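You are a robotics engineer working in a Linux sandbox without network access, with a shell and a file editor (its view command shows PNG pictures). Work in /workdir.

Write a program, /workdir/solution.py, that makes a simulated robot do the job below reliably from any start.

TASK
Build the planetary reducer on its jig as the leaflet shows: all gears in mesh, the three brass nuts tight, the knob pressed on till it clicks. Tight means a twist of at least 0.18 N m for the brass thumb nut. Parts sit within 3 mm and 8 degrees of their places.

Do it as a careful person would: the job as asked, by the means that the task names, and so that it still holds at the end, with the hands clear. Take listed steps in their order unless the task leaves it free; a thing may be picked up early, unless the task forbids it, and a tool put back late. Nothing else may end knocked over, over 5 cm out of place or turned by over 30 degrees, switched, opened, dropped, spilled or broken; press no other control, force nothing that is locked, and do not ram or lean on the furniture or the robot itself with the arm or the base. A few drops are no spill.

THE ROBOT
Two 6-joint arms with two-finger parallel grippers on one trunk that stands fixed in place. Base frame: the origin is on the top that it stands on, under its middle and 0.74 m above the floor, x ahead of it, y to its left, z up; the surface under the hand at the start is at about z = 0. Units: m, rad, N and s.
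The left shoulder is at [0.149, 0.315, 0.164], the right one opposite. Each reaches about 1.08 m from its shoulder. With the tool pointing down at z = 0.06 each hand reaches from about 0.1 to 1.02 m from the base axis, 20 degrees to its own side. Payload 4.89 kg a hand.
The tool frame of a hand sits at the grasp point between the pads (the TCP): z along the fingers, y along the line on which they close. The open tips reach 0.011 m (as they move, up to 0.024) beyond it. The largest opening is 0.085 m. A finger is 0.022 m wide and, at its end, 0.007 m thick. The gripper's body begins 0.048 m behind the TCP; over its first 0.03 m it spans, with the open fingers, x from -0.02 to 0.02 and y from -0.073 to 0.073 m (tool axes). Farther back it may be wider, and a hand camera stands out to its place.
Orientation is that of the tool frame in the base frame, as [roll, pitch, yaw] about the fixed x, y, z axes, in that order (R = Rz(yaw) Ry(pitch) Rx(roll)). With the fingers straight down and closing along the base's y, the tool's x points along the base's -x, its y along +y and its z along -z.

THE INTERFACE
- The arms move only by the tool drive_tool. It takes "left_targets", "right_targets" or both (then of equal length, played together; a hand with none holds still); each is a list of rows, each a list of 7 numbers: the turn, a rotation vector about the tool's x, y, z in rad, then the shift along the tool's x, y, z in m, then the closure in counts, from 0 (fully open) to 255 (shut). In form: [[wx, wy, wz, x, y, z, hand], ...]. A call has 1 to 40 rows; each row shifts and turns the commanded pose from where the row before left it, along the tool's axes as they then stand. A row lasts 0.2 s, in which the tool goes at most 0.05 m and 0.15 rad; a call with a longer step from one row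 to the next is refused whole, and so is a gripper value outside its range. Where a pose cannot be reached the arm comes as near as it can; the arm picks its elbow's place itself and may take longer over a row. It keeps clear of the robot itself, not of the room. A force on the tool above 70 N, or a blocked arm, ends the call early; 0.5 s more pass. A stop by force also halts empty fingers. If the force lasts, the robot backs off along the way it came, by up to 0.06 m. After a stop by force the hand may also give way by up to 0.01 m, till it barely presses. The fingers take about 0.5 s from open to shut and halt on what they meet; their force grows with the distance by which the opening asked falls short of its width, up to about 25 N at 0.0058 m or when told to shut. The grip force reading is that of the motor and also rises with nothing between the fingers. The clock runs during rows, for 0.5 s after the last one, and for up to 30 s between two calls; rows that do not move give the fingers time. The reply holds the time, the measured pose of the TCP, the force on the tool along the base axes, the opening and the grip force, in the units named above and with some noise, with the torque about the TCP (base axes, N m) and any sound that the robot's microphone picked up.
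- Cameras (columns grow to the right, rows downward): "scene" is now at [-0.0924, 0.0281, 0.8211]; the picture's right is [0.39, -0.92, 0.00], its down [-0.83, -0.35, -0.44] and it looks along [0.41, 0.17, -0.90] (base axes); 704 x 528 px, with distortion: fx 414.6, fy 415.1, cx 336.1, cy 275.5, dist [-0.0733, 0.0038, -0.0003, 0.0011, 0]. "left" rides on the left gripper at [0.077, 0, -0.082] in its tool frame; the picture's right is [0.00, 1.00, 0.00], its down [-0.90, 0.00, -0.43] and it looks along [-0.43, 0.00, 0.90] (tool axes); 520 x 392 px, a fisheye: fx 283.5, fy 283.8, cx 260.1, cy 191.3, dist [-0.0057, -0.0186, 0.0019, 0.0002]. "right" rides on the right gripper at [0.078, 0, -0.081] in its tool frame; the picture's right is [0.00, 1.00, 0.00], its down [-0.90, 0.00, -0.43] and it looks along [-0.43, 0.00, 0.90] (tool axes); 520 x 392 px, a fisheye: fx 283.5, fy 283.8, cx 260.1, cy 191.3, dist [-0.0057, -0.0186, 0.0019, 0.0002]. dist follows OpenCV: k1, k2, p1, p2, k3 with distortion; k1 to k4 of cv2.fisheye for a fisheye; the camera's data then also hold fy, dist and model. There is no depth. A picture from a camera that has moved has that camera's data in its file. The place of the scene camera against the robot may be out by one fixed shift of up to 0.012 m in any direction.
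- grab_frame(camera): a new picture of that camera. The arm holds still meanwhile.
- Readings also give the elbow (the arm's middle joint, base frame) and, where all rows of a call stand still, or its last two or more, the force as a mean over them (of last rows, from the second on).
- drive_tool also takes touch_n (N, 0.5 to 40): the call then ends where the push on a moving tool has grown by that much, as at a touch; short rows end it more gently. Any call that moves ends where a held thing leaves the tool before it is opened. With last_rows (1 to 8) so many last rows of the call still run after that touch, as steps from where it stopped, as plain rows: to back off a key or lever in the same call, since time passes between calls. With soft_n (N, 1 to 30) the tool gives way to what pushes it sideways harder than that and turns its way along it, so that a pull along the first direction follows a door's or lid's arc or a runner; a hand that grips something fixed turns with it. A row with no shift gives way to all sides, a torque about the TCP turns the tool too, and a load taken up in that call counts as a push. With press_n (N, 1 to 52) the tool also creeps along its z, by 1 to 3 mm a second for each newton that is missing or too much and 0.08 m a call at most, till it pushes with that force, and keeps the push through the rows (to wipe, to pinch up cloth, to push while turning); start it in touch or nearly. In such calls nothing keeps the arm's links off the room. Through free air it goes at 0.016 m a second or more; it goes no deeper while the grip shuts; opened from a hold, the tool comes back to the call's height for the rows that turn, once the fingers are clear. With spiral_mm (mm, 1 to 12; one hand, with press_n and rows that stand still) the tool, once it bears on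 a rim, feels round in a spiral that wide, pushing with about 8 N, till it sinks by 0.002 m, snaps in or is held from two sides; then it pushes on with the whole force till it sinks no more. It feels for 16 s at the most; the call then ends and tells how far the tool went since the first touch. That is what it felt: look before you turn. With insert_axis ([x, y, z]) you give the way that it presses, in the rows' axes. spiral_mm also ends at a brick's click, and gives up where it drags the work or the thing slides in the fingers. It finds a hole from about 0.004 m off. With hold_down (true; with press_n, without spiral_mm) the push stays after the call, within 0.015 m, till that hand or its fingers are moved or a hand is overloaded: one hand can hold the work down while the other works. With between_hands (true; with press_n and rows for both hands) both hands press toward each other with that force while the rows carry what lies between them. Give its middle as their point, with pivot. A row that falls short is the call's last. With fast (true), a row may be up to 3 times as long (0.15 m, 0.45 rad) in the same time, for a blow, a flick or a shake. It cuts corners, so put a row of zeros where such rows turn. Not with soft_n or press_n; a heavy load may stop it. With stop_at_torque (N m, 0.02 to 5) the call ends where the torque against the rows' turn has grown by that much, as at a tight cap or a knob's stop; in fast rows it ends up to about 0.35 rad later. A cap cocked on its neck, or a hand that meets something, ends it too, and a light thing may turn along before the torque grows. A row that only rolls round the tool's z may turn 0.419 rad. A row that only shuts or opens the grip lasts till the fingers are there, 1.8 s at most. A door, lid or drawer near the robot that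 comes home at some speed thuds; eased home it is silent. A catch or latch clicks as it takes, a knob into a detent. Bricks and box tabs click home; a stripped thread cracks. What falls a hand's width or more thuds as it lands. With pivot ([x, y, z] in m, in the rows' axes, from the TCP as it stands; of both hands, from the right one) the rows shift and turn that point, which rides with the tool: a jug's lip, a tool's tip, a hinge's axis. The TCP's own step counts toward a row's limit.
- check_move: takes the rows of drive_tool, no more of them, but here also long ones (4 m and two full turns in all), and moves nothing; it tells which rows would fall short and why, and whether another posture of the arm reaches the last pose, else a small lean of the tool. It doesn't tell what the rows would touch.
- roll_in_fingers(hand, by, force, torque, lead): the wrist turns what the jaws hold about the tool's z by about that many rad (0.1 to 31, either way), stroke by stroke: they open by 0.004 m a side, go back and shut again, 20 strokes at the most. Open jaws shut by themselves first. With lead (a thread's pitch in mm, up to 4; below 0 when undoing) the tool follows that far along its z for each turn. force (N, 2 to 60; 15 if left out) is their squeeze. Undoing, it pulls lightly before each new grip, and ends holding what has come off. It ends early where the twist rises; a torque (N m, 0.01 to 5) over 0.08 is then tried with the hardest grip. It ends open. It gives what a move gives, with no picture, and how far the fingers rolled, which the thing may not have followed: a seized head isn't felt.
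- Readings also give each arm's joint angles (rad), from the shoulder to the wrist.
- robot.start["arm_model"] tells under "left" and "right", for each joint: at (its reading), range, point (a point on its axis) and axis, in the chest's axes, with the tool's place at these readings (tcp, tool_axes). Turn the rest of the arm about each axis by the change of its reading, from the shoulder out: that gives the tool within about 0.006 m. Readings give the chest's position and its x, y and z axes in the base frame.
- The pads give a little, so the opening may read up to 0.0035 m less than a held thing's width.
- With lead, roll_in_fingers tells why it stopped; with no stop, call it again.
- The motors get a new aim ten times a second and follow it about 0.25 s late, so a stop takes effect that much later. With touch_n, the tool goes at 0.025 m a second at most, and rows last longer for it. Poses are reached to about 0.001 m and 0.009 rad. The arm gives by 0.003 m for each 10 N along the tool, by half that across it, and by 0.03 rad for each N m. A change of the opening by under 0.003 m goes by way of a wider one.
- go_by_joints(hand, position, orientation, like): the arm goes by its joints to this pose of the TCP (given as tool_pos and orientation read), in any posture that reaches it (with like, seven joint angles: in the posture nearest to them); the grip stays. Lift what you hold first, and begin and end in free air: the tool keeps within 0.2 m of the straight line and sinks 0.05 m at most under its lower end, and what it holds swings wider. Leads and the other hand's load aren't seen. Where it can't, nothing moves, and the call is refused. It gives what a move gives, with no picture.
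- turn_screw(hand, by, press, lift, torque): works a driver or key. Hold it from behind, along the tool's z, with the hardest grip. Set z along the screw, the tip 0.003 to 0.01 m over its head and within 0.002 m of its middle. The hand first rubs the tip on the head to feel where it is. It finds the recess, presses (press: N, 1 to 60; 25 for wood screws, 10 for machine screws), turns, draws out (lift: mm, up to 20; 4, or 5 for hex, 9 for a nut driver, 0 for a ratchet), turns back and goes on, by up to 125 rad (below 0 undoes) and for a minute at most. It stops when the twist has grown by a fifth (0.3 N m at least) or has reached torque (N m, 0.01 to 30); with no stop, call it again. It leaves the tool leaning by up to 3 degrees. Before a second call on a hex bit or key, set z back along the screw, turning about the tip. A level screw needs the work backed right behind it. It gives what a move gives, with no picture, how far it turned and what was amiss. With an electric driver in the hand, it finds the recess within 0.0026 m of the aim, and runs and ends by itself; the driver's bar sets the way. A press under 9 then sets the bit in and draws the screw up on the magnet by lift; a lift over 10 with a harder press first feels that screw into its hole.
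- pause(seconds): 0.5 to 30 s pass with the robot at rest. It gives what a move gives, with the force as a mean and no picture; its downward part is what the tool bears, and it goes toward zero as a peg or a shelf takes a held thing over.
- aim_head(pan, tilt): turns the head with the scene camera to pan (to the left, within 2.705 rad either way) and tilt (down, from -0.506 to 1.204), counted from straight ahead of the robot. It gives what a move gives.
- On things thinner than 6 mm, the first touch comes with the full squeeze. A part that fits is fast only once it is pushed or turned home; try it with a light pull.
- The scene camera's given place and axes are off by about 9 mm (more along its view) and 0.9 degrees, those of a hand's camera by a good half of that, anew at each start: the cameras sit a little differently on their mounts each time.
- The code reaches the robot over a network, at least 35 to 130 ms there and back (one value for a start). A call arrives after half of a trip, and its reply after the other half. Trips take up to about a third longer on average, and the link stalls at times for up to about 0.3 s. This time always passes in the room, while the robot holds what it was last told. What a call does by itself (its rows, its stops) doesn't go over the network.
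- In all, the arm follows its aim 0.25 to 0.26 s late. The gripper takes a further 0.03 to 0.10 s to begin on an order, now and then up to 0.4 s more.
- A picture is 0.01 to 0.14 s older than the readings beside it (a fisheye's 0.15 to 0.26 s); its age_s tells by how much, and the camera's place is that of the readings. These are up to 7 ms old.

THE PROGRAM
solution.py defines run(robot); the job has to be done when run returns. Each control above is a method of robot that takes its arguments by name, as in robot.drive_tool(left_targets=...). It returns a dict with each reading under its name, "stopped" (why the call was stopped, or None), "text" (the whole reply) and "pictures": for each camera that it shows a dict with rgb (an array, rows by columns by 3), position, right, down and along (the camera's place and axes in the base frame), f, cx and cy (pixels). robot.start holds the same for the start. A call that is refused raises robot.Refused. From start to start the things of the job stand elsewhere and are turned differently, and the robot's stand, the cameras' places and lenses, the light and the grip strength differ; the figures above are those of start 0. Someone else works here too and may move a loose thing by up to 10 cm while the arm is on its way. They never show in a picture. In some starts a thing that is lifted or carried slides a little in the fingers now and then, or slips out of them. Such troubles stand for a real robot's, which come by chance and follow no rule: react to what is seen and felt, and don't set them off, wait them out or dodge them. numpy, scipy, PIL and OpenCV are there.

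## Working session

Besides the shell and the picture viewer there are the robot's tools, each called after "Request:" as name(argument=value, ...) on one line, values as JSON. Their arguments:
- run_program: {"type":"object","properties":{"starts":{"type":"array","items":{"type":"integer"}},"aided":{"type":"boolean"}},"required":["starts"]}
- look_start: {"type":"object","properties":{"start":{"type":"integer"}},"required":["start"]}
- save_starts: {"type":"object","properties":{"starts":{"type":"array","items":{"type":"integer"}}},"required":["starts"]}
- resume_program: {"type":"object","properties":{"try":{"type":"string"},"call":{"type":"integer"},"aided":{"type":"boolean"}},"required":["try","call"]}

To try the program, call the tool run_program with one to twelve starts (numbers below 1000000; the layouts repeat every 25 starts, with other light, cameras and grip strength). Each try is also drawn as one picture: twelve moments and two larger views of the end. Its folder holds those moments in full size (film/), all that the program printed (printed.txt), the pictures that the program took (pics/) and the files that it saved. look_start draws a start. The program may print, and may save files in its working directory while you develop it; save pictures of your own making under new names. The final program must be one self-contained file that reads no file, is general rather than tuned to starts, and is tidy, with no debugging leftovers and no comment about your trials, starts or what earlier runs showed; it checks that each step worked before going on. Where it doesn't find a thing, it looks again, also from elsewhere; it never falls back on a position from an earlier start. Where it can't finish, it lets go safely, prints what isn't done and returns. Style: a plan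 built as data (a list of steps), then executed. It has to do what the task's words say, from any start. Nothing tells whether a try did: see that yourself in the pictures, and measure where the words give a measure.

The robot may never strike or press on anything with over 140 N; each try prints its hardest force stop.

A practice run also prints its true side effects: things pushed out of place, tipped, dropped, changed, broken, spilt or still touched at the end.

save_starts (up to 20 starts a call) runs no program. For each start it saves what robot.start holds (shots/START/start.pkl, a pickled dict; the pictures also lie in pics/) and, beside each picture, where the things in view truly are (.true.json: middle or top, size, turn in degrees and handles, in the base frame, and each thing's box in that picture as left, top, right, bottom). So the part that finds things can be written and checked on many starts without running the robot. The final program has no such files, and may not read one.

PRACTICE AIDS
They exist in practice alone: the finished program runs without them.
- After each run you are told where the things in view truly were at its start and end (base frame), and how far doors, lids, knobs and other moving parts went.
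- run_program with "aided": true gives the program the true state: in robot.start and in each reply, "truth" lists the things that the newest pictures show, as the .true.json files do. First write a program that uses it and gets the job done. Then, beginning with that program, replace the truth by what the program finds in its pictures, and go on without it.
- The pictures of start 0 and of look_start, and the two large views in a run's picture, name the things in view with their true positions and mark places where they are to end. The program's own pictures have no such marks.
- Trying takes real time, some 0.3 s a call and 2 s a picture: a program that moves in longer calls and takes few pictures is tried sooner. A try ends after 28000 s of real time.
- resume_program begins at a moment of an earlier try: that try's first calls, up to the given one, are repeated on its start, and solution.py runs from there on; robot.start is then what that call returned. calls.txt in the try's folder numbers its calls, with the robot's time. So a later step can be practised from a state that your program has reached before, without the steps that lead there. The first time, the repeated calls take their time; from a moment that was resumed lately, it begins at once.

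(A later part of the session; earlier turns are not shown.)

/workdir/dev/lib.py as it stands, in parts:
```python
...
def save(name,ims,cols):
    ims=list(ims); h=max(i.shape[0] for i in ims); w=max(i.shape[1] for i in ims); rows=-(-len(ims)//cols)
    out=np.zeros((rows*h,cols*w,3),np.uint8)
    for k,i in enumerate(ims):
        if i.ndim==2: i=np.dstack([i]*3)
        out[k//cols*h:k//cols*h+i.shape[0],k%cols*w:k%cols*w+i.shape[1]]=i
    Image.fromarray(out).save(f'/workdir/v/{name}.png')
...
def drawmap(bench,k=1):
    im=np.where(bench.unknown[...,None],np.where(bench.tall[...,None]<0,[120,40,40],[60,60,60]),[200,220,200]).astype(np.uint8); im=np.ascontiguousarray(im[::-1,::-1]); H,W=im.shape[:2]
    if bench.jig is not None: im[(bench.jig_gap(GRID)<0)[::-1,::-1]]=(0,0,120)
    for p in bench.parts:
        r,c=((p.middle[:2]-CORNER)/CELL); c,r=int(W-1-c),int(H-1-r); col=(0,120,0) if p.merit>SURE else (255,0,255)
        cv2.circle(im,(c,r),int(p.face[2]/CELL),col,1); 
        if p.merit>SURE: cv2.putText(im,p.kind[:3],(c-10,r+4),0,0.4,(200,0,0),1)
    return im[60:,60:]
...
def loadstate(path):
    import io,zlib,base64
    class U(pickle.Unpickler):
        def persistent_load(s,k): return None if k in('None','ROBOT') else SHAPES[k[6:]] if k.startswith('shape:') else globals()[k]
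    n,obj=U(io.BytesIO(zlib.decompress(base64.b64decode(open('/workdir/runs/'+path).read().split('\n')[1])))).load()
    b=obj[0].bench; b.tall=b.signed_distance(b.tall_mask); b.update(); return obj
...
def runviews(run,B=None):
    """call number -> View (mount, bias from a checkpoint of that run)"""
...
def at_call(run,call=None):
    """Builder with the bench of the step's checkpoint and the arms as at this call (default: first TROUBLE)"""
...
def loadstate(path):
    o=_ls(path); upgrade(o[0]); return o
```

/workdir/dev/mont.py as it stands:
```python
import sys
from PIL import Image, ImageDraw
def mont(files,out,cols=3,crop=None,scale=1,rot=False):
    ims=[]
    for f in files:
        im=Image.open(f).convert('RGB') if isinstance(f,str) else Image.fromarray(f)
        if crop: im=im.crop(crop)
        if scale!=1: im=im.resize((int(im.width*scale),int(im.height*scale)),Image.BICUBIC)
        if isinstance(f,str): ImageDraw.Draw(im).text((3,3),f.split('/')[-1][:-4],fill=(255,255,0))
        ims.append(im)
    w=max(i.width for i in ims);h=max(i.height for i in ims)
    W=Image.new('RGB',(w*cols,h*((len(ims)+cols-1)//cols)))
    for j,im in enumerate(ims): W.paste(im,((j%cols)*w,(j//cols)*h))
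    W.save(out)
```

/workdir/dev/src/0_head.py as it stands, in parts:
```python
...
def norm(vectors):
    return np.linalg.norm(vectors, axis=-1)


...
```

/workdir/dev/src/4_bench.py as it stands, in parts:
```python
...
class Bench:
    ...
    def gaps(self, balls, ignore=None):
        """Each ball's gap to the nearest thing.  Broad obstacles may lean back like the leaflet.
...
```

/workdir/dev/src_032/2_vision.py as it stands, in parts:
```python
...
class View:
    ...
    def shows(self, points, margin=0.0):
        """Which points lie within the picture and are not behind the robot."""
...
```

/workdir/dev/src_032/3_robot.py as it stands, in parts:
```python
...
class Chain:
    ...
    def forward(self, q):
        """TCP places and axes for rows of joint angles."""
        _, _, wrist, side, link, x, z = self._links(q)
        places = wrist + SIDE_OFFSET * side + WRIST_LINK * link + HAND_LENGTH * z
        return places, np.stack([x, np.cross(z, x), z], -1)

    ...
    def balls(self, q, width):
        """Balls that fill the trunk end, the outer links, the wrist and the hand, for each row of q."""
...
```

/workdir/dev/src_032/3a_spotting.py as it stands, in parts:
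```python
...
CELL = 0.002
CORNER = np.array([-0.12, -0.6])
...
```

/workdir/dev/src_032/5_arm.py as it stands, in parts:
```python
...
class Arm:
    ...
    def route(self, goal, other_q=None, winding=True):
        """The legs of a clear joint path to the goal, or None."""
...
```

```bash
cd /workdir; cat dev/src/3_robot.py
```

```text
# ---------------------------------------------------------------- the robot's body

OPEN = 0.0853
CAMERA_IN_TOOL = np.array([0.078, 0.0, -0.081])
CAMERA_PITCH = 0.443
SHOULDER_Z, UPPER_ARM, FOREARM = 0.164, 0.425, 0.392
SIDE_OFFSET, WRIST_LINK, HAND_LENGTH = 0.134, 0.1, 0.242


def tip_reach(width):
    """How far the fingertips stand beyond the TCP at this opening."""
    link = 0.05715
    return 0.0243 - link + np.sqrt(link ** 2 - (width / 2 - 0.0059) ** 2)


def hand_balls(width):
    """Balls (x, y, z, radius; tool frame) that fill the fingers, gripper and camera."""
    pad, tip = width / 2, tip_reach(width)
    finger = [(x, pad + 0.0035, tip - 0.0035, 0.0035) for x in (-0.008, 0, 0.008)]
    finger += [(x, pad + 0.007, tip - back, 0.007)
               for x in (-0.0045, 0.0045) for back in (0.013, 0.024, 0.035)]
    finger += [(x, pad + 0.013, tip - 0.049, 0.012) for x in (-0.007, 0.007)]
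    finger += [(0, pad + 0.025, tip - 0.060, 0.0135), (0, 0.045 + width / 6, -0.064, 0.0145)]
    finger += [(x, 0.021, -0.062, 0.014) for x in (-0.007, 0.007)]
    body = [(0, 0, -0.066, 0.018), (0, 0, -0.100, 0.04), (0, 0, -0.135, 0.04),
            (0.050, 0, -0.112, 0.018), (0.086, 0, -0.100, 0.023)]
    return np.array(finger + [(x, -y, z, r) for x, y, z, r in finger] + body)


# The hand as the robot's own guard takes it, whatever the opening.
GUARDED_HAND = np.array([(0, y, 0.003, 0.012) for y in (-0.044, 0.044)] + [(0, y, -0.056, 0.024) for y in (-0.061, 0.061)]
                        + [(0, 0, -0.062, 0.037), (0, 0, -0.095, 0.052), (0.081, 0, -0.102, 0.018)])


def headroom(balls):
    """How high the lowest of the balls is over the bench; the large ones count as lower."""
    return (balls[..., 2] - balls[..., 3] - 0.012 * (balls[..., 3] > 0.015)).min(-1)


def hand_at(tool, width):
    balls = hand_balls(width)
    return np.column_stack([tool.apply(balls[:, :3]), balls[:, 3]])


def rod_balls(start, end, radius, count):
    """A row of balls for each pair of end points."""
    shares = np.linspace(0, 1, count)[:, None]
    centres = np.asarray(start)[..., None, :] * (1 - shares) + np.asarray(end)[..., None, :] * shares
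    return np.concatenate([centres, np.full(centres.shape[:-1] + (1,), radius)], -1)


def ball_gaps(some, others):
    """For each of some balls, its gap to the nearest of the others."""
    a, b = some[..., :3], others[..., :3]
    squares = ((a * a).sum(-1)[..., :, None] + (b * b).sum(-1)[..., None, :]
               - 2 * a @ np.swapaxes(b, -1, -2))
    return (np.sqrt(np.maximum(squares, 0)) - others[..., None, :, 3]).min(-1) - some[..., 3]


class Chain:
    """Kinematics of one arm, in the posture it starts in; the left mirrors the right."""

    def __init__(self, model):
        self.base = np.array([*model["point"][0][:2], 0.0])
        self.mirror = np.array([1.0, np.sign(model["axis"][0][2]), 1.0])
        self.low, self.high = np.delete(np.array(model["range"]), 2, axis=0).T

    def _links(self, q):
        ahead, side = heading(q[:, 0]), heading(q[:, 0] + TAU / 4)

        def in_plane(angle):
            return ahead * np.sin(angle)[:, None] + UP * np.cos(angle)[:, None]

        pitch = q[:, 1] + q[:, 2] - q[:, 3]
        link = in_plane(pitch + TAU / 4)
        z = -in_plane(pitch) * np.sin(q[:, 4:5]) + side * np.cos(q[:, 4:5])
        x = -link * np.cos(q[:, 5:]) - np.cross(z, link) * np.sin(q[:, 5:])
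        shoulder = np.zeros_like(ahead) + SHOULDER_Z * UP
        elbow = shoulder + UPPER_ARM * in_plane(q[:, 1])
        wrist = elbow + FOREARM * in_plane(q[:, 1] + q[:, 2])
        points = [self.base + v * self.mirror for v in (shoulder, elbow, wrist)]
        return points + [v * self.mirror for v in (side, link, x, z)]

    def forward(self, q):
        """TCP places and axes for rows of joint angles."""
        _, _, wrist, side, link, x, z = self._links(q)
        places = wrist + SIDE_OFFSET * side + WRIST_LINK * link + HAND_LENGTH * z
        return places, np.stack([x, np.cross(z, x), z], -1)

    def poses(self, q):
        return [Pose(p, R) for p, R in zip(*self.forward(q))]

    def inverse(self, poses, margin=0.05):
        """Rows of joint angles for the poses, or None if one is out of reach or within margin of a limit."""
        x, z = (np.array([pose.R[:, i] for pose in poses]) * self.mirror for i in (0, 2))
        hand = (np.array([pose.p for pose in poses]) - self.base) * self.mirror - HAND_LENGTH * z
        radius = norm(hand[:, :2])
        if radius.min() < SIDE_OFFSET + 0.02:
            return None
        pan = wrap(np.arctan2(hand[:, 1], hand[:, 0]) - np.arcsin(SIDE_OFFSET / radius))
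        ahead, side = heading(pan), heading(pan + TAU / 4)
        link = np.cross(z, side)
        link /= norm(link)[:, None]
        wrist = hand - WRIST_LINK * link
        out, rise = (wrist * ahead).sum(1), wrist[:, 2] - SHOULDER_Z
        bend = (out ** 2 + rise ** 2 - UPPER_ARM ** 2 - FOREARM ** 2) / (2 * UPPER_ARM * FOREARM)
        if bend.max() > np.cos(6 * margin):
            return None
        elbow = np.arccos(np.maximum(bend, -1))
        lift = np.arctan2(out, rise) - np.arctan2(FOREARM * np.sin(elbow), UPPER_ARM + FOREARM * bend)
        pitch = np.arctan2(-link[:, 2], (link * ahead).sum(1))
        roll = np.arctan2(-(x * np.cross(z, link)).sum(1), -(x * link).sum(1))
        q = np.stack([pan, lift, elbow, lift + elbow - pitch, np.arccos((z * side).sum(1)), roll], 1)
        within = (q > self.low + margin).all() and (q < self.high - margin).all()
        return q if within and np.abs(np.diff(q, axis=0)).max(initial=0) < 1 else None

    def admits(self, q):
        """Which rows of q keep to the posture and its limits, with the fingers pointing downward."""
        places, axes = self.forward(q)
        ahead = ((places - HAND_LENGTH * axes[:, :, 2] - self.base) * self.mirror * heading(q[:, 0])).sum(1)
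        within = ((q > self.low + 0.01) & (q < self.high - 0.01)).all(1)
        return within & (ahead > 0.06) & (q[:, 2] > 0.1) & (np.sin(q[:, 4]) > 0.3) & (axes[:, 2, 2] < -0.3)

    def swing(self, start, end):
        """Rows of joint angles from start to end, each one row of the tool's drive apart."""
        places, axes = self.forward(np.linspace(start, end, 20))
        turns = norm(Rotation.from_matrix(np.swapaxes(axes[:-1], 1, 2) @ axes[1:]).as_rotvec())
        rate = max(norm(np.diff(places, axis=0)).max() / 0.04, turns.max() / 0.135)
        return np.linspace(start, end, int(np.ceil(19 * rate)) + 2)

    def climb(self, q, height):
        """Rows from q straight up to a height, or drawing in toward the shoulder where the arm is stretched."""
        pose = self.poses(q[None])[0]
        if pose.p[2] > height - 0.005:
            return q[None]
        for share in (0, 0.04, 0.08, 0.15):
            top = pose.at_height(height).shifted(share * (self.base - pose.p) * [1, 1, 0])
            path = self.inverse(line(pose, top), margin=0.02)
            if path is not None:
                return np.vstack([q, path])
        return None

    def plain_way(self, start, end, clear_rows):
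        """The legs of the lowest clear way up, across and down again, or None.

        clear_rows tells how many rows a path gets along before it comes too near to something.
        """
        for height in (0.0, 0.09, 0.12, 0.15, 0.19, 0.25, 0.33):
            rise, fall = self.climb(start, height), self.climb(end, height)
            if rise is not None and fall is not None:
                legs = [leg for leg in (rise, self.swing(rise[-1], fall[-1]), fall[::-1]) if len(leg) > 1]
                if all(clear_rows(leg) == len(leg) - 1 for leg in legs):
                    return legs
        return None

    def winding_way(self, start, end, clear_rows):
        """The legs of a way found by growing a tree of clear swings from each end, or None."""
        def grow(tree, aim):
            corners = min(tree, key=lambda corners: norm((corners[-1] - aim) / spread))
            path = self.swing(corners[-1], aim)
            count = clear_rows(path)
            if count:
                corners = corners + [path[count]]
                tree.append(corners)
            return corners, count == len(path) - 1

        chance, spread = np.random.default_rng(0), np.array([0.5, 0.4, 0.5, 0.6, 0.4, 0.8])
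        trees = [[start]], [[end]]
        for attempt in range(300):
            order = 1 - 2 * (attempt % 2)
            near, far = trees[::order]
            out, _ = grow(near, near[chance.integers(len(near))][-1] + chance.normal(size=6) * spread * chance.random())
            back, met = grow(far, out[-1])
            if met:
                corners, legs = (out + back[-2::-1])[::order], []
                while len(corners) > 1:
                    for reach in range(len(corners) - 1, 0, -1):
                        leg = self.swing(corners[0], corners[reach])
                        if reach == 1 or clear_rows(leg) == len(leg) - 1:
                            break
                    corners, legs = corners[reach:], legs + [leg]
                return legs
        return None

    def balls(self, q, width):
        """Balls that fill the trunk end, the outer links, the wrist and the hand, for each row of q."""
        shoulder, elbow, wrist, side, link, _, z = self._links(q)
        bend = wrist + SIDE_OFFSET * side
        inner = [rod_balls(shoulder - 0.16 * UP, shoulder - 0.15 * UP, 0.076, 1),
                 rod_balls(shoulder - 0.11 * UP, shoulder, 0.062, 4),
                 rod_balls(shoulder + 0.05 * side, shoulder + 0.15 * side, 0.062, 3),
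                 rod_balls(shoulder + 0.138 * side, elbow + 0.138 * side, 0.052, 9)]
        outer = [rod_balls(elbow + 0.01 * side, elbow + 0.15 * side, 0.06, 4),
                 rod_balls(elbow + 0.007 * side, wrist + 0.007 * side, 0.042, 10),
                 rod_balls(wrist - 0.01 * side, bend, 0.043, 5)]
        head = [rod_balls(bend - 0.02 * link, bend + WRIST_LINK * link, 0.043, 4),
                rod_balls(bend + WRIST_LINK * link - 0.02 * z, bend + WRIST_LINK * link + 0.08 * z, 0.043, 4)]
        hand = self.carried(q, hand_balls(width))
        return np.concatenate(inner, 1), np.concatenate(outer, 1), np.concatenate(head, 1), hand

    def fence(self, q):
        """The balls round the foot, shoulder and upper arm that the robot's own guard lets nothing into."""
        shoulder, elbow, _, side = self._links(q)[:4]
        return np.concatenate([rod_balls(shoulder - 0.16 * UP, shoulder - 0.127 * UP, 0.1, 2),
                               rod_balls(shoulder - 0.1 * UP, shoulder + 0.02 * UP, 0.079, 4),
                               rod_balls(shoulder + 0.133 * side, shoulder, 0.086, 1),
                               rod_balls(shoulder + 0.138 * side, elbow + 0.138 * side, 0.078, 12)], 1)

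    def carried(self, q, balls):
        """Balls given in the tool frame, as they lie for each row of q."""
        places, axes = self.forward(q)
        centres = places[:, None] + balls[:, :3] @ np.swapaxes(axes, 1, 2)
        return np.concatenate([centres, np.broadcast_to(balls[:, 3:], centres.shape[:2] + (1,))], -1)


MAST = np.concatenate(
    [rod_balls([0, 0, 0.08], [-0.1, 0, 0.8], 0.026, 24), [[-0.15, 0, 0.83, 0.13], [0, 0, 0.03, 0.04]],
     np.column_stack([0.035 * heading(np.arange(12) * TAU / 12) + 0.012 * UP, np.full(12, 0.017)])]
    + [rod_balls([-0.09, y, 0.066], [0.064, y, 0.066], 0.012, 12) for y in (-0.015, 0, 0.015)])
MAST_FENCE = np.array([(0, 0, 0.026, 0.053), (0, 0, 0, 0.053)])
```

```bash
cd /workdir; sed -n 205,216p runs/035_start15/log.txt | cut -c1-330; echo; grep -n "TROUBLE\|STEP\|would meet" runs/035_start13/log.txt | tail -24 | cut -c1-420; echo; grep -n "would meet" runs/035_start14/log.txt runs/035_start19/log.txt | cut -c1-420
```

```text
142 t421.1  {right: 13} p[200.4 141.2 299.5] o[-179.9 5.7 -25.3] F[0.11 -0.04 0.07] T[-0.01 0.01 0.0] w0.0419 
143 pic right
144 t425.3  {left: 10} p[184.6 646.1 672.5] o[-179.8 0.0 -88.5] F[-1.1 -0.6 0.4] T[0.01 -0.03 -0.04] w0.0853 
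145 t428.8  {right: 14} p[-67.5 167.8 102.7] o[180.0 17.1 44.8] F[-0.47 0.15 -0.16] T[0.02 0.02 0.01] w0.0419 
146 pic right
   # examine output carrier 0.38 [-0.0686  0.1656  0.    ] {'output carrier': 0.34}
147 t433.7  {left: 27} p[315.9 796.1 488.7] o[-179.7 -0.3 -89.1] F[0.4 0.4 -0.2] T[0.03 0.0 0.0] w0.0853 stops so far: 1 the hardest at 70 N / stopped in row 10 (left hand): the force on the tool passed its limit at 70 N (the readings are from after the stop)
   # no look stopped in row 10 (left hand): the force on the tool passed its limit at 70 N (the readings are from after the stop); the commanded pose is now the measured one
148 t434.9  {left: 17} p[342.5 800.4 450.7] o[-179.0 2.8 -86.6] F[0.4 -0.6 0.4] T[0.03 -0.03 -0.01] w0.0853 stops so far: 2 the hardest at 70 N / stopped in row 3 (left hand): the force on the tool passed its limit at 70 N (the readings are from after the stop)
   # no look stopped in row 3 (left hand): the force on the tool passed its limit at 70 N (the readings are from after the stop); the commanded pose is now the measured one
149 t438.8  {left: 16} p[503.2 641.1 90.8] o[-179.9 -0.5 -112.4] F[0.26 -0.13 -0.26] T[0.03 0.01 0.0] w0.0853 stops so far: 2 the hardest at 70 N
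150 pic left

522:   # STEP 10 planet
563:   # STEP 11 planet
608:   # STEP 12 sun
649:   # STEP 13 cover
684:   # STEP 14 nut
758:   # STEP 15 nut
803:   # STEP 16 nut
849:   # STEP 17 knob
862:   # check 581 right 'right hand would fall short: row 1, 2 (row 1: the arm would meet the other arm; short by 0.011 m and 0.0 rad; another posture of the arm reaches the last pose)'
863:   # TROUBLE the right arm would come too near to the robot 
874:   # check 589 right 'right hand would fall short: row 2 (row 2: the arm would meet the other arm; short by 0.03 m and 0.0 rad; no clear posture reaches the last pose from here; it does with the tool turned by [-0.07, 0.24'
875:   # TROUBLE the right arm would come too near to the robot 
885:   # check 596 right 'right hand would fall short: row 2 (row 2: the arm would meet the other arm; short by 0.02 m and 0.0 rad; another posture of the arm reaches the last pose)'
886:   # TROUBLE the right arm would come too near to the robot 
897:   # check 604 right 'right hand would fall short: row 1 (row 1: the arm would meet the other arm; short by 0.033 m and 0.0 rad; another posture of the arm reaches the last pose)'
898:   # TROUBLE the right arm would come too near to the robot 
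909:   # check 612 right 'right hand would fall short: row 2 (row 2: the arm would meet the other arm; short by 0.025 m and 0.0 rad; another posture of the arm reaches the last pose)'
910:   # TROUBLE the right arm would come too near to the robot 
921:   # check 620 right 'right hand would fall short: row 1 (row 1: the arm would meet the other arm; short by 0.04 m and 0.0 rad; another posture of the arm reaches the last pose)'
922:   # TROUBLE the right arm would come too near to the robot 
933:   # check 628 right 'right hand would fall short: row 2 (row 2: the arm would meet the other arm; short by 0.03 m and 0.0 rad; another posture of the arm reaches the last pose)'
934:   # TROUBLE the right arm would come too near to the robot 
945:   # check 636 right 'right hand would fall short: row 2 (row 2: the arm would meet the other arm; short by 0.029 m and 0.0 rad; no clear posture reaches the last pose from here; it does with the tool turned by [-0.07, 0.2'
946:   # TROUBLE the right arm would come too near to the robot 

runs/035_start14/log.txt:392:   # check 278 right 'right hand would fall short: row 2 (row 2: the arm would meet the other arm; short by 0.009 m and 0.0 rad; no clear posture reaches the last pose from here; it does with the tool turned by [0.227, -0.'
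runs/035_start14/log.txt:408:   # check 287 right "right hand would fall short: row 2 (row 2: the arm would meet the robot's body; short by 0.019 m and 0.0 rad; no clear posture reaches the last pose from here)"
runs/035_start14/log.txt:423:   # check 296 right 'right hand would fall short: row 2 (row 2: the arm would meet the other arm; short by 0.004 m and 0.0 rad; no clear posture reaches the last pose from here; it does with the tool turned by [0.227, -0.'
runs/035_start19/log.txt:1329:   # check 849 right "right hand would fall short: row 2 (row 2: the arm would meet the robot's body; short by 0.012 m and 0.0 rad; no clear posture reaches the last pose from here; it does with the tool turned by [0.122, "
```

```bash
cd /workdir; grep -n "TROUBLE\|STEP\|astray\|located\|examine\|relay\|GAVE" runs/035_start16/log.txt | sed -n '/planet/,$p' | tail -50 | cut -c1-200; cat dev/harness.py | head -80
```

```text
260:   # examine planet 1. [0.1757 0.0875 0.    ] {'planet': 0.93} [0.174  0.0858 0.    ] [8.96 0.  ]
265:   # examine planet 1. [0.174  0.0858 0.    ] {'planet': 0.97} [0.174  0.0858 0.    ] [8.83 0.  ]
299:   # STEP 6 planet
302:   # examine planet 0.99 [0.3486 0.0125 0.    ] {'planet': 0.93} [0.3489 0.0123 0.    ] [7.13 0.  ]
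307:   # examine planet 1. [0.3489 0.0123 0.    ] {'planet': 0.94} [0.3487 0.0124 0.    ] [7.04 0.  ]
340:   # STEP 7 middle carrier
351:   # examine middle carrier 1. [0.4054 0.1489 0.    ] {'middle carrier': 0.72} [0.4039 0.1492 0.    ] [35.57  0.  ]
356:   # examine middle carrier 1. [0.4039 0.1492 0.    ] {'middle carrier': 0.78} [0.4036 0.149  0.    ] [35.52  0.  ]
381:   # STEP 8 ring
385:   # examine ring 1. [0.2017 0.5785 0.    ] {'ring': 0.83} [0.1958 0.5872 0.    ] [0.6934 0.    ]
387:   # relay left 0.01 0. 0.01
391:   # examine ring 1. [0.1958 0.5872 0.    ] {'ring': 0.85} [0.196  0.5873 0.    ] [0.72 0.  ]
411:   # examine ring 1. [0.408 0.344 0.   ] {'ring': 0.85} [0.4069 0.3445 0.    ] [1.05 0.  ]
416:   # examine ring 1. [0.4069 0.3445 0.    ] {'ring': 0.8} [0.4067 0.3447 0.    ] [1.02 0.  ]
442:   # STEP 9 planet
446:   # examine planet 0.93 [0.0337 0.0828 0.    ] {'planet': 0.94} [0.033  0.0826 0.    ] [12.88  0.  ]
448:   # relay left 0.01 0. 0.03
452:   # examine planet 1. [0.033  0.0826 0.    ] {'planet': 0.91} [0.0331 0.0826 0.    ] [12.47  0.  ]
463:   # TROUBLE the part slipped out of the fingers 
468:   # astray [0.047  0.0893 0.0607] [([0.074, 0.081], 0.82), ([0.028, -0.058], 0.35)]
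491:   # located planet [0.0742, 0.0809, 0.0] 0.02 0.06 0.37 [ 0.0721  0.0817 -0.0001] [-0.01  0.    1.  ]
511:   # located planet [0.0279, -0.0583, 0.0] 0.02 0.06 0.55 [ 0.0031 -0.0416  0.0487] [0.09 0.92 0.38]
512:   # TROUBLE neither hand can take the planet
513:   # TROUBLE no camera can be brought over [ 0.   -0.04]
514:   # TROUBLE the planet is not back on the bench 
515:   # TROUBLE no camera can be brought over [ 0.   -0.04]
516:   # TROUBLE no camera can be brought over [ 0.   -0.04]
517:   # TROUBLE the planet is not back on the bench 
518:   # TROUBLE no camera can be brought over [ 0.   -0.04]
519:   # TROUBLE no camera can be brought over [ 0.   -0.04]
520:   # TROUBLE the planet is not back on the bench 
521:   # TROUBLE no camera can be brought over [ 0.   -0.04]
522:   # TROUBLE no camera can be brought over [ 0.   -0.04]
523:   # TROUBLE the planet is not back on the bench 
524:   # TROUBLE no camera can be brought over [ 0.   -0.04]
525:   # TROUBLE no camera can be brought over [ 0.   -0.04]
526:   # TROUBLE the planet is not back on the bench 
527:   # TROUBLE no camera can be brought over [ 0.   -0.04]
528:   # TROUBLE no camera can be brought over [ 0.   -0.04]
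529:   # TROUBLE the planet is not back on the bench 
530:   # TROUBLE no camera can be brought over [ 0.   -0.04]
531:   # TROUBLE no camera can be brought over [ 0.   -0.04]
532:   # TROUBLE the planet is not back on the bench 
533:   # TROUBLE no camera can be brought over [ 0.   -0.04]
534:   # TROUBLE no camera can be brought over [ 0.   -0.04]
535:   # TROUBLE the planet is not back on the bench 
536:   # TROUBLE no camera can be brought over [ 0.   -0.04]
537:   # TROUBLE no camera can be brought over [ 0.   -0.04]
538:   # TROUBLE the planet is not back on the bench 
539:   # GAVE UP the planet could not be put in Traceback (most recent call last):


# ======== DEV HARNESS
import pickle, io, zlib, base64, time, traceback
STATE, T0, LIMIT = None, time.time(), 9500
class Logged:
    def __init__(s, robot, n0=0):
        s._r, s.start, s.Refused, s.n, s.log, s.t = robot, robot.start, robot.Refused, n0, open('log.txt', 'w'), 0
    def __getattr__(s, name):
        f = getattr(s._r, name)
        def call(**kw):
            if time.time() - T0 > LIMIT: raise SystemExit('dev time limit')
            r = f(**kw); s.n += 1; s.t = r.get('time', s.t)
            o = {k: (len(v) if 'targets' in k else v) for k, v in kw.items()}
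            h = 'left' if 'left_targets' in kw or kw.get('hand') == 'left' or kw.get('camera') == 'left' else 'right'
            if name == 'grab_frame':
                s.log.write(f'{s.n} pic {h}\n'); return r
            if name == 'check_move':
                s.log.write(f"   # check {s.n} {h} {r['text'][:200]!r}\n"); return r
            extra = [l for l in r['text'].split('\n') if not l.startswith(('left_', 'right_', 'time', 'chest', 'head')) and 'joints allow' not in l]
            extra = [l.split('; the commanded')[0].replace('the force on the tool changed by as much as was asked', 'touch').replace(' (right hand)', '') for l in extra]
            s.log.write(f"{s.n} t{r.get('time')} {name if name != 'drive_tool' else ''} {o} p{np.round(np.array(r[h+'_tool_pos'])*1000,1).tolist()} o{np.round(np.degrees(r[h+'_orientation']),1).tolist()} F{r.get(h+'_mean force', r[h+'_wrist_force'])} T{r[h+'_wrist_torque']} w{r[h+'_grip_width']} {' / '.join(extra)}\n".replace('_targets', '').replace("'", '').replace(', ', ' ')); s.log.flush()
            return r
        return call
def note(*a):
    ROBOT.log.write('   # ' + ' '.join(np.array2string(np.asarray(x, float), precision=4 if np.abs(x).max() < 0.9 and np.size(x) > 1 else 2, suppress_small=True) if isinstance(x, (float, np.floating, np.ndarray)) else str(x) for x in a) + '\n'); ROBOT.log.flush()
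def checkpoint(obj, tag):
    class P(pickle.Pickler):
        def persistent_id(s, o):
            if o is ROBOT: return 'ROBOT'
            if isinstance(o, type) and globals().get(o.__name__) is o and o.__module__ == Pose.__module__: return o.__name__
            if isinstance(o, Shape): return 'shape:' + next(k for k in SHAPES if SHAPES[k] is o)
            if isinstance(o, View) or (isinstance(o, np.ndarray) and o.size > 100000 and o.dtype != bool): return 'None'
    obj[0].bench.tall_mask = obj[0].bench.tall < 0
    b = io.BytesIO(); P(b).dump((ROBOT.n, obj))
    open(f'state_{tag}.b64', 'w').write(str(ROBOT.n) + '\n' + base64.b64encode(zlib.compress(b.getvalue())).decode())
    note('checkpoint', tag, 'real', int(time.time() - T0), 'cpu', int(time.process_time()))
def restore():
    class U(pickle.Unpickler):
        def persistent_load(s, k): return None if k == 'None' else SHAPES[k[6:]] if k.startswith('shape:') else globals()[k]
    ROBOT.n, obj = U(io.BytesIO(zlib.decompress(base64.b64decode(STATE)))).load()
    b = obj[0].bench; b.tall = b.signed_distance(b.tall_mask); b.update()
    for a in (obj[0].left, obj[0].right): a.clicked = False
    return obj
def resumed():
    B, k = restore(); B.to_do, B.upset = PLAN[k:], False
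    return B
def begin(robot):
    global ROBOT
    ROBOT = Logged(robot)
    return ROBOT
def dev_end(B): pass
```

```bash
cd /workdir; cat > dev/e19.py <<'E'
from lib import *
np.set_printoptions(precision=3,suppress=True,linewidth=160)
B,step=at_call('035_start15',145)
print('walls',B.bench.walls, B.left.q)
for call in (144,147,148,149):
    B,step=at_call('035_start15',call); b=B.left.balls(); print(call,B.left.q,(b[:,:3]+b[:,3:]).max(0), b[(b[:,1]+b[:,3]).argmax()], B.left.gaps(B.left.q))
B,step=at_call('035_start15',146)
B2,_=at_call('035_start15',149)
legs=B.left.route(B2.left.at); q=np.vstack(legs)
for k,qq in enumerate(q):
    b=B.left.balls(qq[None]); print(k,B.left.chain.forward(qq[None])[0][0],b[(b[:,1]+b[:,3]).argmax()],B.left.gaps(qq[None])[0])
import glob
for r in sorted(glob.glob('/workdir/runs/03[2-5]*')):
    try: B=loadstate(r.split('/')[-1]+'/state_0.b64')[0]; print(r[-12:],B.bench.walls, B.bench.jig.p)
    except Exception as e: pass
E
dev/py e19.py; sed -n 140,150p runs/035_start15/calls.txt | cut -c1-200
```

```text
walls [0.708 0.864] [[-1.614 -0.201  0.752  0.55   1.567 -0.017]]
144 [[-1.614 -0.201  0.752  0.55   1.567 -0.017]] [0.274 0.689 0.977] [0.185 0.646 0.834 0.043] [[0.072 0.062 0.1  ]]
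147 [[-1.274 -0.071  1.268  1.194  1.564  0.312]] [0.397 0.84  0.794] [0.315 0.797 0.751 0.043] [[0.101 0.024 0.1  ]]
148 [[-1.215 -0.087  1.4    1.365  1.575  0.415]] [0.424 0.835 0.755] [0.342 0.795 0.551 0.04 ] [[0.1   0.029 0.1  ]]
149 [[-0.738  0.179  2.079  2.251  1.565  0.442]] [0.58  0.725 0.642] [0.333 0.682 0.334 0.043] [[0.06  0.061 0.08 ]]
0 [0.185 0.646 0.672] [0.185 0.646 0.834 0.043] [0.072 0.062 0.1  ]
1 [0.195 0.672 0.657] [0.194 0.672 0.919 0.043] [0.078 0.062 0.1  ]
2 [0.206 0.696 0.639] [0.205 0.697 0.901 0.043] [0.083 0.062 0.1  ]
3 [0.22  0.719 0.62 ] [0.219 0.719 0.882 0.043] [0.089 0.062 0.1  ]
4 [0.236 0.739 0.599] [0.235 0.739 0.861 0.043] [0.095 0.062 0.1  ]
5 [0.253 0.756 0.576] [0.252 0.757 0.838 0.043] [0.1   0.062 0.1  ]
6 [0.272 0.771 0.551] [0.271 0.772 0.813 0.043] [0.101 0.049 0.1  ]
7 [0.292 0.783 0.526] [0.291 0.784 0.788 0.043] [0.101 0.037 0.1  ]
8 [0.312 0.792 0.499] [0.311 0.793 0.761 0.043] [0.101 0.029 0.1  ]
9 [0.333 0.797 0.471] [0.332 0.799 0.733 0.043] [0.101 0.023 0.1  ]
10 [0.354 0.8   0.442] [0.354 0.801 0.704 0.043] [0.101 0.02  0.1  ]
11 [0.375 0.799 0.413] [0.374 0.8   0.675 0.043] [0.101 0.021 0.1  ]
12 [0.395 0.795 0.383] [0.395 0.797 0.645 0.043] [0.101 0.025 0.1  ]
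13 [0.415 0.788 0.352] [0.414 0.79  0.614 0.043] [0.101 0.032 0.1  ]
14 [0.433 0.778 0.322] [0.432 0.78  0.584 0.043] [0.097 0.042 0.1  ]
15 [0.449 0.765 0.292] [0.449 0.767 0.554 0.043] [0.092 0.054 0.1  ]
16 [0.464 0.75  0.261] [0.289 0.754 0.504 0.043] [0.087 0.062 0.1  ]
17 [0.477 0.732 0.232] [0.302 0.744 0.474 0.043] [0.082 0.062 0.1  ]
18 [0.488 0.711 0.202] [0.313 0.731 0.445 0.043] [0.076 0.062 0.1  ]
19 [0.496 0.689 0.174] [0.322 0.716 0.417 0.043] [0.071 0.062 0.1  ]
20 [0.501 0.666 0.146] [0.329 0.7   0.389 0.043] [0.065 0.062 0.1  ]
21 [0.504 0.641 0.12 ] [0.333 0.682 0.363 0.043] [0.06  0.062 0.1  ]
22 [0.504 0.641 0.12 ] [0.333 0.682 0.363 0.043] [0.06  0.062 0.1  ]
23 [0.504 0.641 0.091] [0.333 0.682 0.334 0.043] [0.06  0.061 0.08 ]
/032_start77 [0.714 0.67 ] [0.293 0.08  0.   ]
/032_start80 [0.706 0.85 ] [0.293 0.38  0.   ]
/032_start83 [0.708 0.901] [0.293 0.28  0.   ]
/032_start84 [0.718 0.768] [0.294 0.18  0.   ]
/035_start13 [0.712 0.874] [0.294 0.33  0.   ]
/035_start14 [0.708 0.894] [0.293 0.379 0.   ]
/035_start15 [0.708 0.864] [0.293 0.23  0.   ]
/035_start16 [0.708 0.768] [0.293 0.18  0.   ]
/035_start17 [0.714 0.844] [0.294 0.281 0.   ]
/035_start18 [0.708 0.766] [0.294 0.18  0.   ]
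/035_start19 [0.716 0.848] [0.293 0.28  0.   ]
/035_start20 [0.71 1.01] [0.294 0.38  0.   ]
/035_start21 [0.716 0.77 ] [0.292 0.179 0.   ]
/035_start22 [0.712 0.86 ] [0.293 0.279 0.   ]
/035_start23 [0.71  0.766] [0.293 0.179 0.   ]
/035_start24 [0.724 0.768] [0.294 0.18  0.   ]
140 417.2 s drive_tool
141 417.3 s grab_frame
142 421.1 s drive_tool
143 421.3 s grab_frame
144 425.3 s drive_tool
145 428.8 s drive_tool
146 428.9 s grab_frame
147 433.7 s drive_tool
148 434.9 s drive_tool
149 438.8 s drive_tool
150 438.9 s grab_frame
```

View /workdir/runs/035_start15/film/11_561s.png

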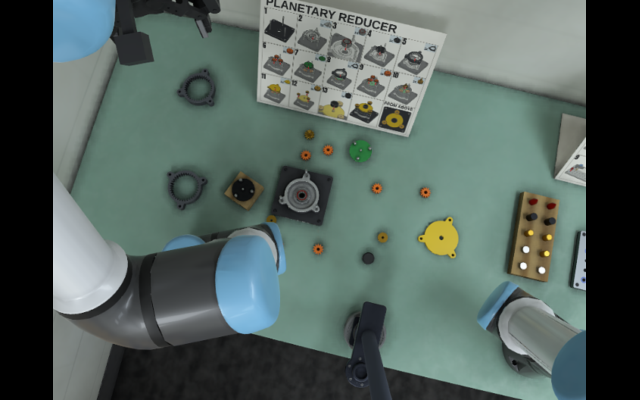

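```bash
cd /workdir; cat > dev/e20.py <<'E'
from lib import *
np.set_printoptions(precision=3,suppress=True,linewidth=200)
ims=[]
for r in ('035_start15','035_start20','032_start83','035_start16'):
    B=loadstate(r+'/state_0.b64')[0]; b=B.bench
    y=CORNER[1]+np.arange(b.bare.shape[1])*CELL; m=(y>b.jig.p[1]+0.56)&(y<b.jig.p[1]+0.68)
    print(r,b.walls,(b.bare.sum(0)*CELL)[m][::2])
    ims.append(drawmap(b)[:, :300])
    _,V=runviews(r)
    P=np.array([0.4,b.jig.p[1]+0.6,0]); c=sorted((norm(V[n].camera.p-P),n) for n in V if n<40 and V[n].shows(P[None])[0])
    print(c)
    if c: ims.append(cv2.resize(V[c[0][1]].picture['rgb'],(400,300)))
save('a',ims,4)
E
dev/py e20.py
```

```text
035_start15 [0.708 0.864] [0.494 0.482 0.47  0.458 0.442 0.43  0.414 0.402 0.386 0.37  0.35  0.334 0.    0.    0.    0.    0.    0.    0.    0.    0.    0.    0.    0.    0.    0.    0.    0.    0.    0.   ]
[(np.float64(0.5384268209034498), 6), (np.float64(0.5581722191013335), 4), (np.float64(0.6191059584976927), 2), (np.float64(0.751960570040713), 14)]
035_start20 [0.71 1.01] [0. 0. 0. 0. 0. 0. 0. 0. 0. 0. 0. 0. 0. 0. 0. 0. 0. 0. 0. 0. 0. 0. 0. 0. 0. 0. 0. 0. 0. 0.]
[(np.float64(0.6451140562990967), 6), (np.float64(0.6758760001108145), 4), (np.float64(0.739847664184937), 2)]
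032_start83 [0.708 0.901] [0.294 0.272 0.246 0.218 0.186 0.148 0.094 0.    0.    0.    0.    0.    0.    0.    0.    0.    0.    0.    0.    0.    0.    0.    0.    0.    0.    0.    0.    0.    0.    0.   ]
[(np.float64(0.5685157806079336), 6), (np.float64(0.5948541093474379), 4), (np.float64(0.6567690351856116), 2), (np.float64(0.7884662819497), 14)]
035_start16 [0.708 0.768] [0.614 0.606 0.596 0.588 0.58  0.57  0.562 0.552 0.542 0.532 0.522 0.51  0.126 0.    0.    0.    0.    0.    0.    0.    0.    0.    0.    0.    0.    0.    0.    0.    0.    0.   ]
[(np.float64(0.5028419602160682), 6), (np.float64(0.5260610120593159), 4), (np.float64(0.5869087076972106), 2), (np.float64(0.7127641316610711), 14)]
```

View /workdir/v/a.png

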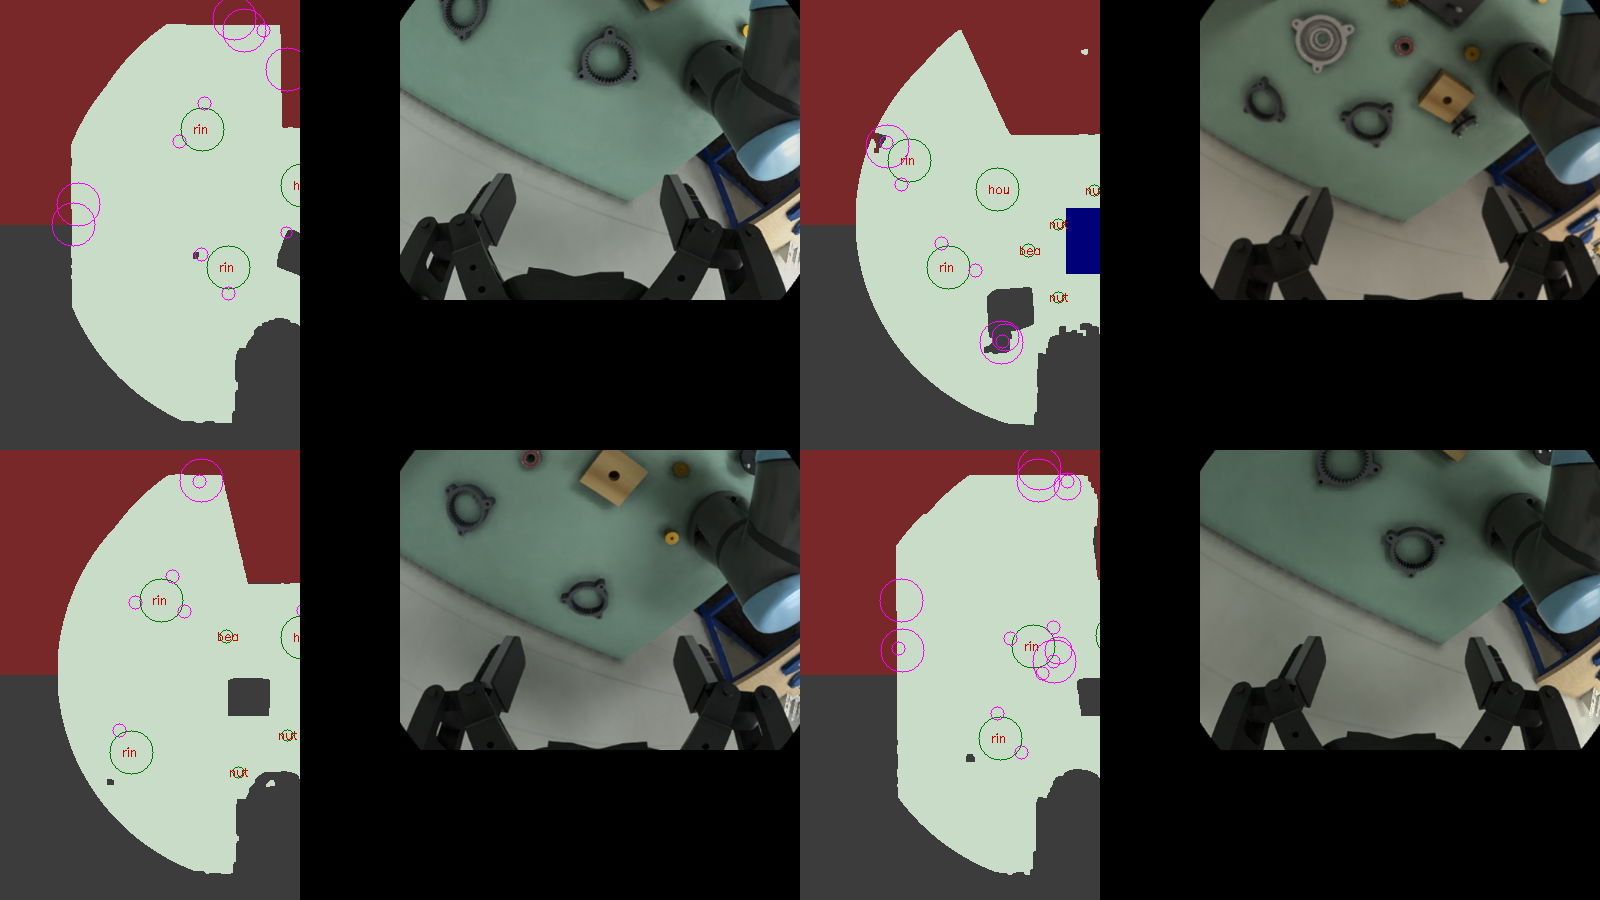

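Request:
save_starts(starts=[13,14,15,16,17,18,19,20,21,22,23,24])

```text
shots/13: start.pkl, pics/000_scene.true.json, pics/000_right.true.json, pics/000_left.true.json
shots/14: start.pkl, pics/000_scene.true.json, pics/000_right.true.json, pics/000_left.true.json
shots/15: start.pkl, pics/000_scene.true.json, pics/000_right.true.json, pics/000_left.true.json
shots/16: start.pkl, pics/000_scene.true.json, pics/000_right.true.json, pics/000_left.true.json
shots/17: start.pkl, pics/000_scene.true.json, pics/000_right.true.json, pics/000_left.true.json
shots/18: start.pkl, pics/000_scene.true.json, pics/000_right.true.json, pics/000_left.true.json
shots/19: start.pkl, pics/000_scene.true.json, pics/000_right.true.json, pics/000_left.true.json
shots/20: start.pkl, pics/000_scene.true.json, pics/000_right.true.json, pics/000_left.true.json
shots/21: start.pkl, pics/000_scene.true.json, pics/000_right.true.json, pics/000_left.true.json
shots/22: start.pkl, pics/000_scene.true.json, pics/000_right.true.json, pics/000_left.true.json
shots/23: start.pkl, pics/000_scene.true.json, pics/000_right.true.json, pics/000_left.true.json
shots/24: start.pkl, pics/000_scene.true.json, pics/000_right.true.json, pics/000_left.true.json
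```

```bash
cd /workdir; sed -n 849,975p runs/035_start13/log.txt | grep -v " pic \|examine" | sed 's/F\[.*w0/w0/' | cut -c1-170 | head -80; cat dev/e15.py
```

```text
   # STEP 17 knob
   # winding
573 t1597.3  {right: 34} p[312.6 -382.2 672.2] o[180.0 0.1 156.9] w0.0361 
574 t1601.8  {left: 19} p[31.3 672.7 671.9] o[-179.5 -0.3 -53.5] w0.0208 
575 t1610.3  {right: 39} p[119.3 298.0 93.3] o[-179.8 17.2 -90.2] w0.0361 
   # hold merit 0.01
577 t1614.5  {right: 1} p[119.4 298.1 93.3] o[-179.8 17.2 -90.2] w0.0399 
   # check 578 right 'every row is in reach'
579 t1616.8  {right: 7} p[122.4 299.5 73.3] o[179.8 0.0 -90.0] w0.0399 
   # check 581 right 'right hand would fall short: row 1, 2 (row 1: the arm would meet the other arm; short by 0.011 m and 0.0 rad; another posture of the arm reaches the
   # TROUBLE the right arm would come too near to the robot 
   # check 582 right 'every row is in reach'
583 t1619.9  {right: 7} p[121.9 300.1 92.5] o[179.7 17.1 -90.5] w0.0399 
   # hold merit 0.01
585 t1621.5  {right: 1} p[121.9 300.1 92.5] o[179.7 17.0 -90.5] w0.0399 
   # check 586 right 'every row is in reach'
587 t1623.9  {right: 8} p[123.7 299.5 72.6] o[179.8 0.2 -75.2] w0.0399 
   # check 589 right 'right hand would fall short: row 2 (row 2: the arm would meet the other arm; short by 0.03 m and 0.0 rad; no clear posture reaches the last pose fro
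   # TROUBLE the right arm would come too near to the robot 
590 t1627.3  {right: 7} p[123.3 299.5 91.1] o[-179.9 17.1 -67.5] w0.0399 
   # hold merit 0.01
592 t1628.8  {right: 1} p[123.3 299.5 91.1] o[-179.9 17.1 -67.5] w0.0399 
   # check 593 right 'every row is in reach'
594 t1631.1  {right: 7} p[122.7 299.9 71.8] o[-180.0 0.1 -57.8] w0.0399 
   # check 596 right 'right hand would fall short: row 2 (row 2: the arm would meet the other arm; short by 0.02 m and 0.0 rad; another posture of the arm reaches the las
   # TROUBLE the right arm would come too near to the robot 
   # check 597 right 'every row is in reach'
598 t1634.3  {right: 7} p[124.6 300.5 91.7] o[179.9 17.0 -67.7] w0.0399 
   # hold merit 0.01
600 t1635.9  {right: 1} p[124.5 300.5 91.7] o[179.9 17.0 -67.7] w0.0399 
   # check 601 right 'every row is in reach'
602 t1638.2  {right: 7} p[123.4 300.7 73.1] o[-179.9 0.3 -73.2] w0.0399 
   # check 604 right 'right hand would fall short: row 1 (row 1: the arm would meet the other arm; short by 0.033 m and 0.0 rad; another posture of the arm reaches the la
   # TROUBLE the right arm would come too near to the robot 
   # check 605 right 'every row is in reach'
606 t1641.4  {right: 7} p[122.5 300.4 92.5] o[179.9 17.4 -67.6] w0.0399 
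   # hold merit 0.01
608 t1643.0  {right: 1} p[122.5 300.4 92.5] o[179.9 17.4 -67.6] w0.0399 
   # check 609 right 'every row is in reach'
610 t1645.2  {right: 7} p[122.7 300.8 72.5] o[179.7 0.1 -58.2] w0.0399 
   # check 612 right 'right hand would fall short: row 2 (row 2: the arm would meet the other arm; short by 0.025 m and 0.0 rad; another posture of the arm reaches the la
   # TROUBLE the right arm would come too near to the robot 
   # check 613 right 'every row is in reach'
614 t1648.3  {right: 7} p[122.1 300.0 92.2] o[-180.0 17.2 -67.5] w0.0399 
   # hold merit 0.01
616 t1649.8  {right: 1} p[122.1 300.0 92.2] o[-180.0 17.2 -67.5] w0.0399 
   # check 617 right 'every row is in reach'
618 t1652.2  {right: 8} p[122.9 300.9 72.7] o[180.0 0.1 -88.1] w0.0399 
   # check 620 right 'right hand would fall short: row 1 (row 1: the arm would meet the other arm; short by 0.04 m and 0.0 rad; another posture of the arm reaches the las
   # TROUBLE the right arm would come too near to the robot 
   # check 621 right 'every row is in reach'
622 t1655.2  {right: 7} p[122.1 299.8 91.9] o[179.9 17.1 -90.2] w0.0399 
   # hold merit 0.
624 t1656.8  {right: 1} p[122.1 299.8 91.8] o[179.9 17.1 -90.2] w0.0399 
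   # check 625 right 'every row is in reach'
626 t1659.0  {right: 7} p[121.9 299.8 73.8] o[179.9 0.0 -89.9] w0.0399 
   # check 628 right 'right hand would fall short: row 2 (row 2: the arm would meet the other arm; short by 0.03 m and 0.0 rad; another posture of the arm reaches the las
   # TROUBLE the right arm would come too near to the robot 
   # check 629 right 'every row is in reach'
630 t1662.1  {right: 7} p[121.9 300.1 91.6] o[179.8 17.0 -90.4] w0.0399 
   # hold merit 0.
632 t1663.6  {right: 1} p[121.9 300.1 91.6] o[179.8 17.0 -90.4] w0.0399 
   # check 633 right 'every row is in reach'
634 t1666.1  {right: 8} p[123.1 299.5 73.3] o[179.9 0.3 -75.2] w0.0399 
   # check 636 right 'right hand would fall short: row 2 (row 2: the arm would meet the other arm; short by 0.029 m and 0.0 rad; no clear posture reaches the last pose fr
   # TROUBLE the right arm would come too near to the robot 
637 t1669.0  {right: 7} p[123.5 299.9 91.1] o[-180.0 17.1 -67.7] w0.0399 
   # hold merit 0.
639 t1670.5  {right: 1} p[123.5 299.9 91.1] o[-180.0 17.1 -67.7] w0.0399 
   # check 640 right 'every row is in reach'
641 t1672.7  {right: 7} p[122.6 298.9 71.7] o[179.9 0.2 -58.9] w0.0399 
   # check 643 right 'every row is in reach'
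644 t1675.7  {right: 9 touch_n: 6 soft_n: 20} p[121.2 301.0 42.2] o[179.9 0.2 -58.9] w0.0399 
645 t1677.3  {right: 5 touch_n: 4 soft_n: 20} p[122.5 300.0 26.9] o[179.9 0.2 -58.9] w0.0399 
646 t1678.3  {right: 1} p[122.5 300.0 26.9] o[179.9 0.2 -58.9] w0.0293 
   # grip knob 0.03 [-0.15  0.36 26.9 ] [ 0.    0.   27.59]
647 t1679.8  {right: 4 soft_n: 20} p[123.0 300.4 56.8] o[179.9 0.2 -58.9] w0.0293 
648 t1680.9  {right: 2} p[123.0 300.4 56.6] o[179.9 0.2 -58.9] w0.0293 
   # in hand 0.97 0.97 True [-0.0379 -0.0443 -0.0439] [ 0.026  -0.0609  0.1904]
   # check 650 right 'every row is in reach'
from e12 import *
B.bench.bare[:]=True; B.bench.parts=[]; B.bench.update(); G=collections.defaultdict(list); out=[]
for r in rows:
    if len(r)<4 or not r[8]: continue
    tag,kind,why,name,oq,ow,w,q,k,short=r; arm=getattr(B,name); qq=(q[k]+(q[k-1]-q[k])*min(short/0.003,1))[None]
    g=arm.gaps(qq,w,oq)[0,0]*1000; G[tag].append(g); out.append((g,tag,qq[0].round(2),arm.chain.poses(qq)[0].p.round(3)))
for t in G: print(t,np.percentile(G[t],[0,10,25,50,75,90,97,100]).round())
for o in sorted(out,key=lambda o:-o[0])[:8]: print(round(o[0]),*o[1:])
t=time.time(); [arm.gaps(np.repeat(qq,3,0),w,oq) for _ in range(100)]; print((time.time()-t)*10,'ms')
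```

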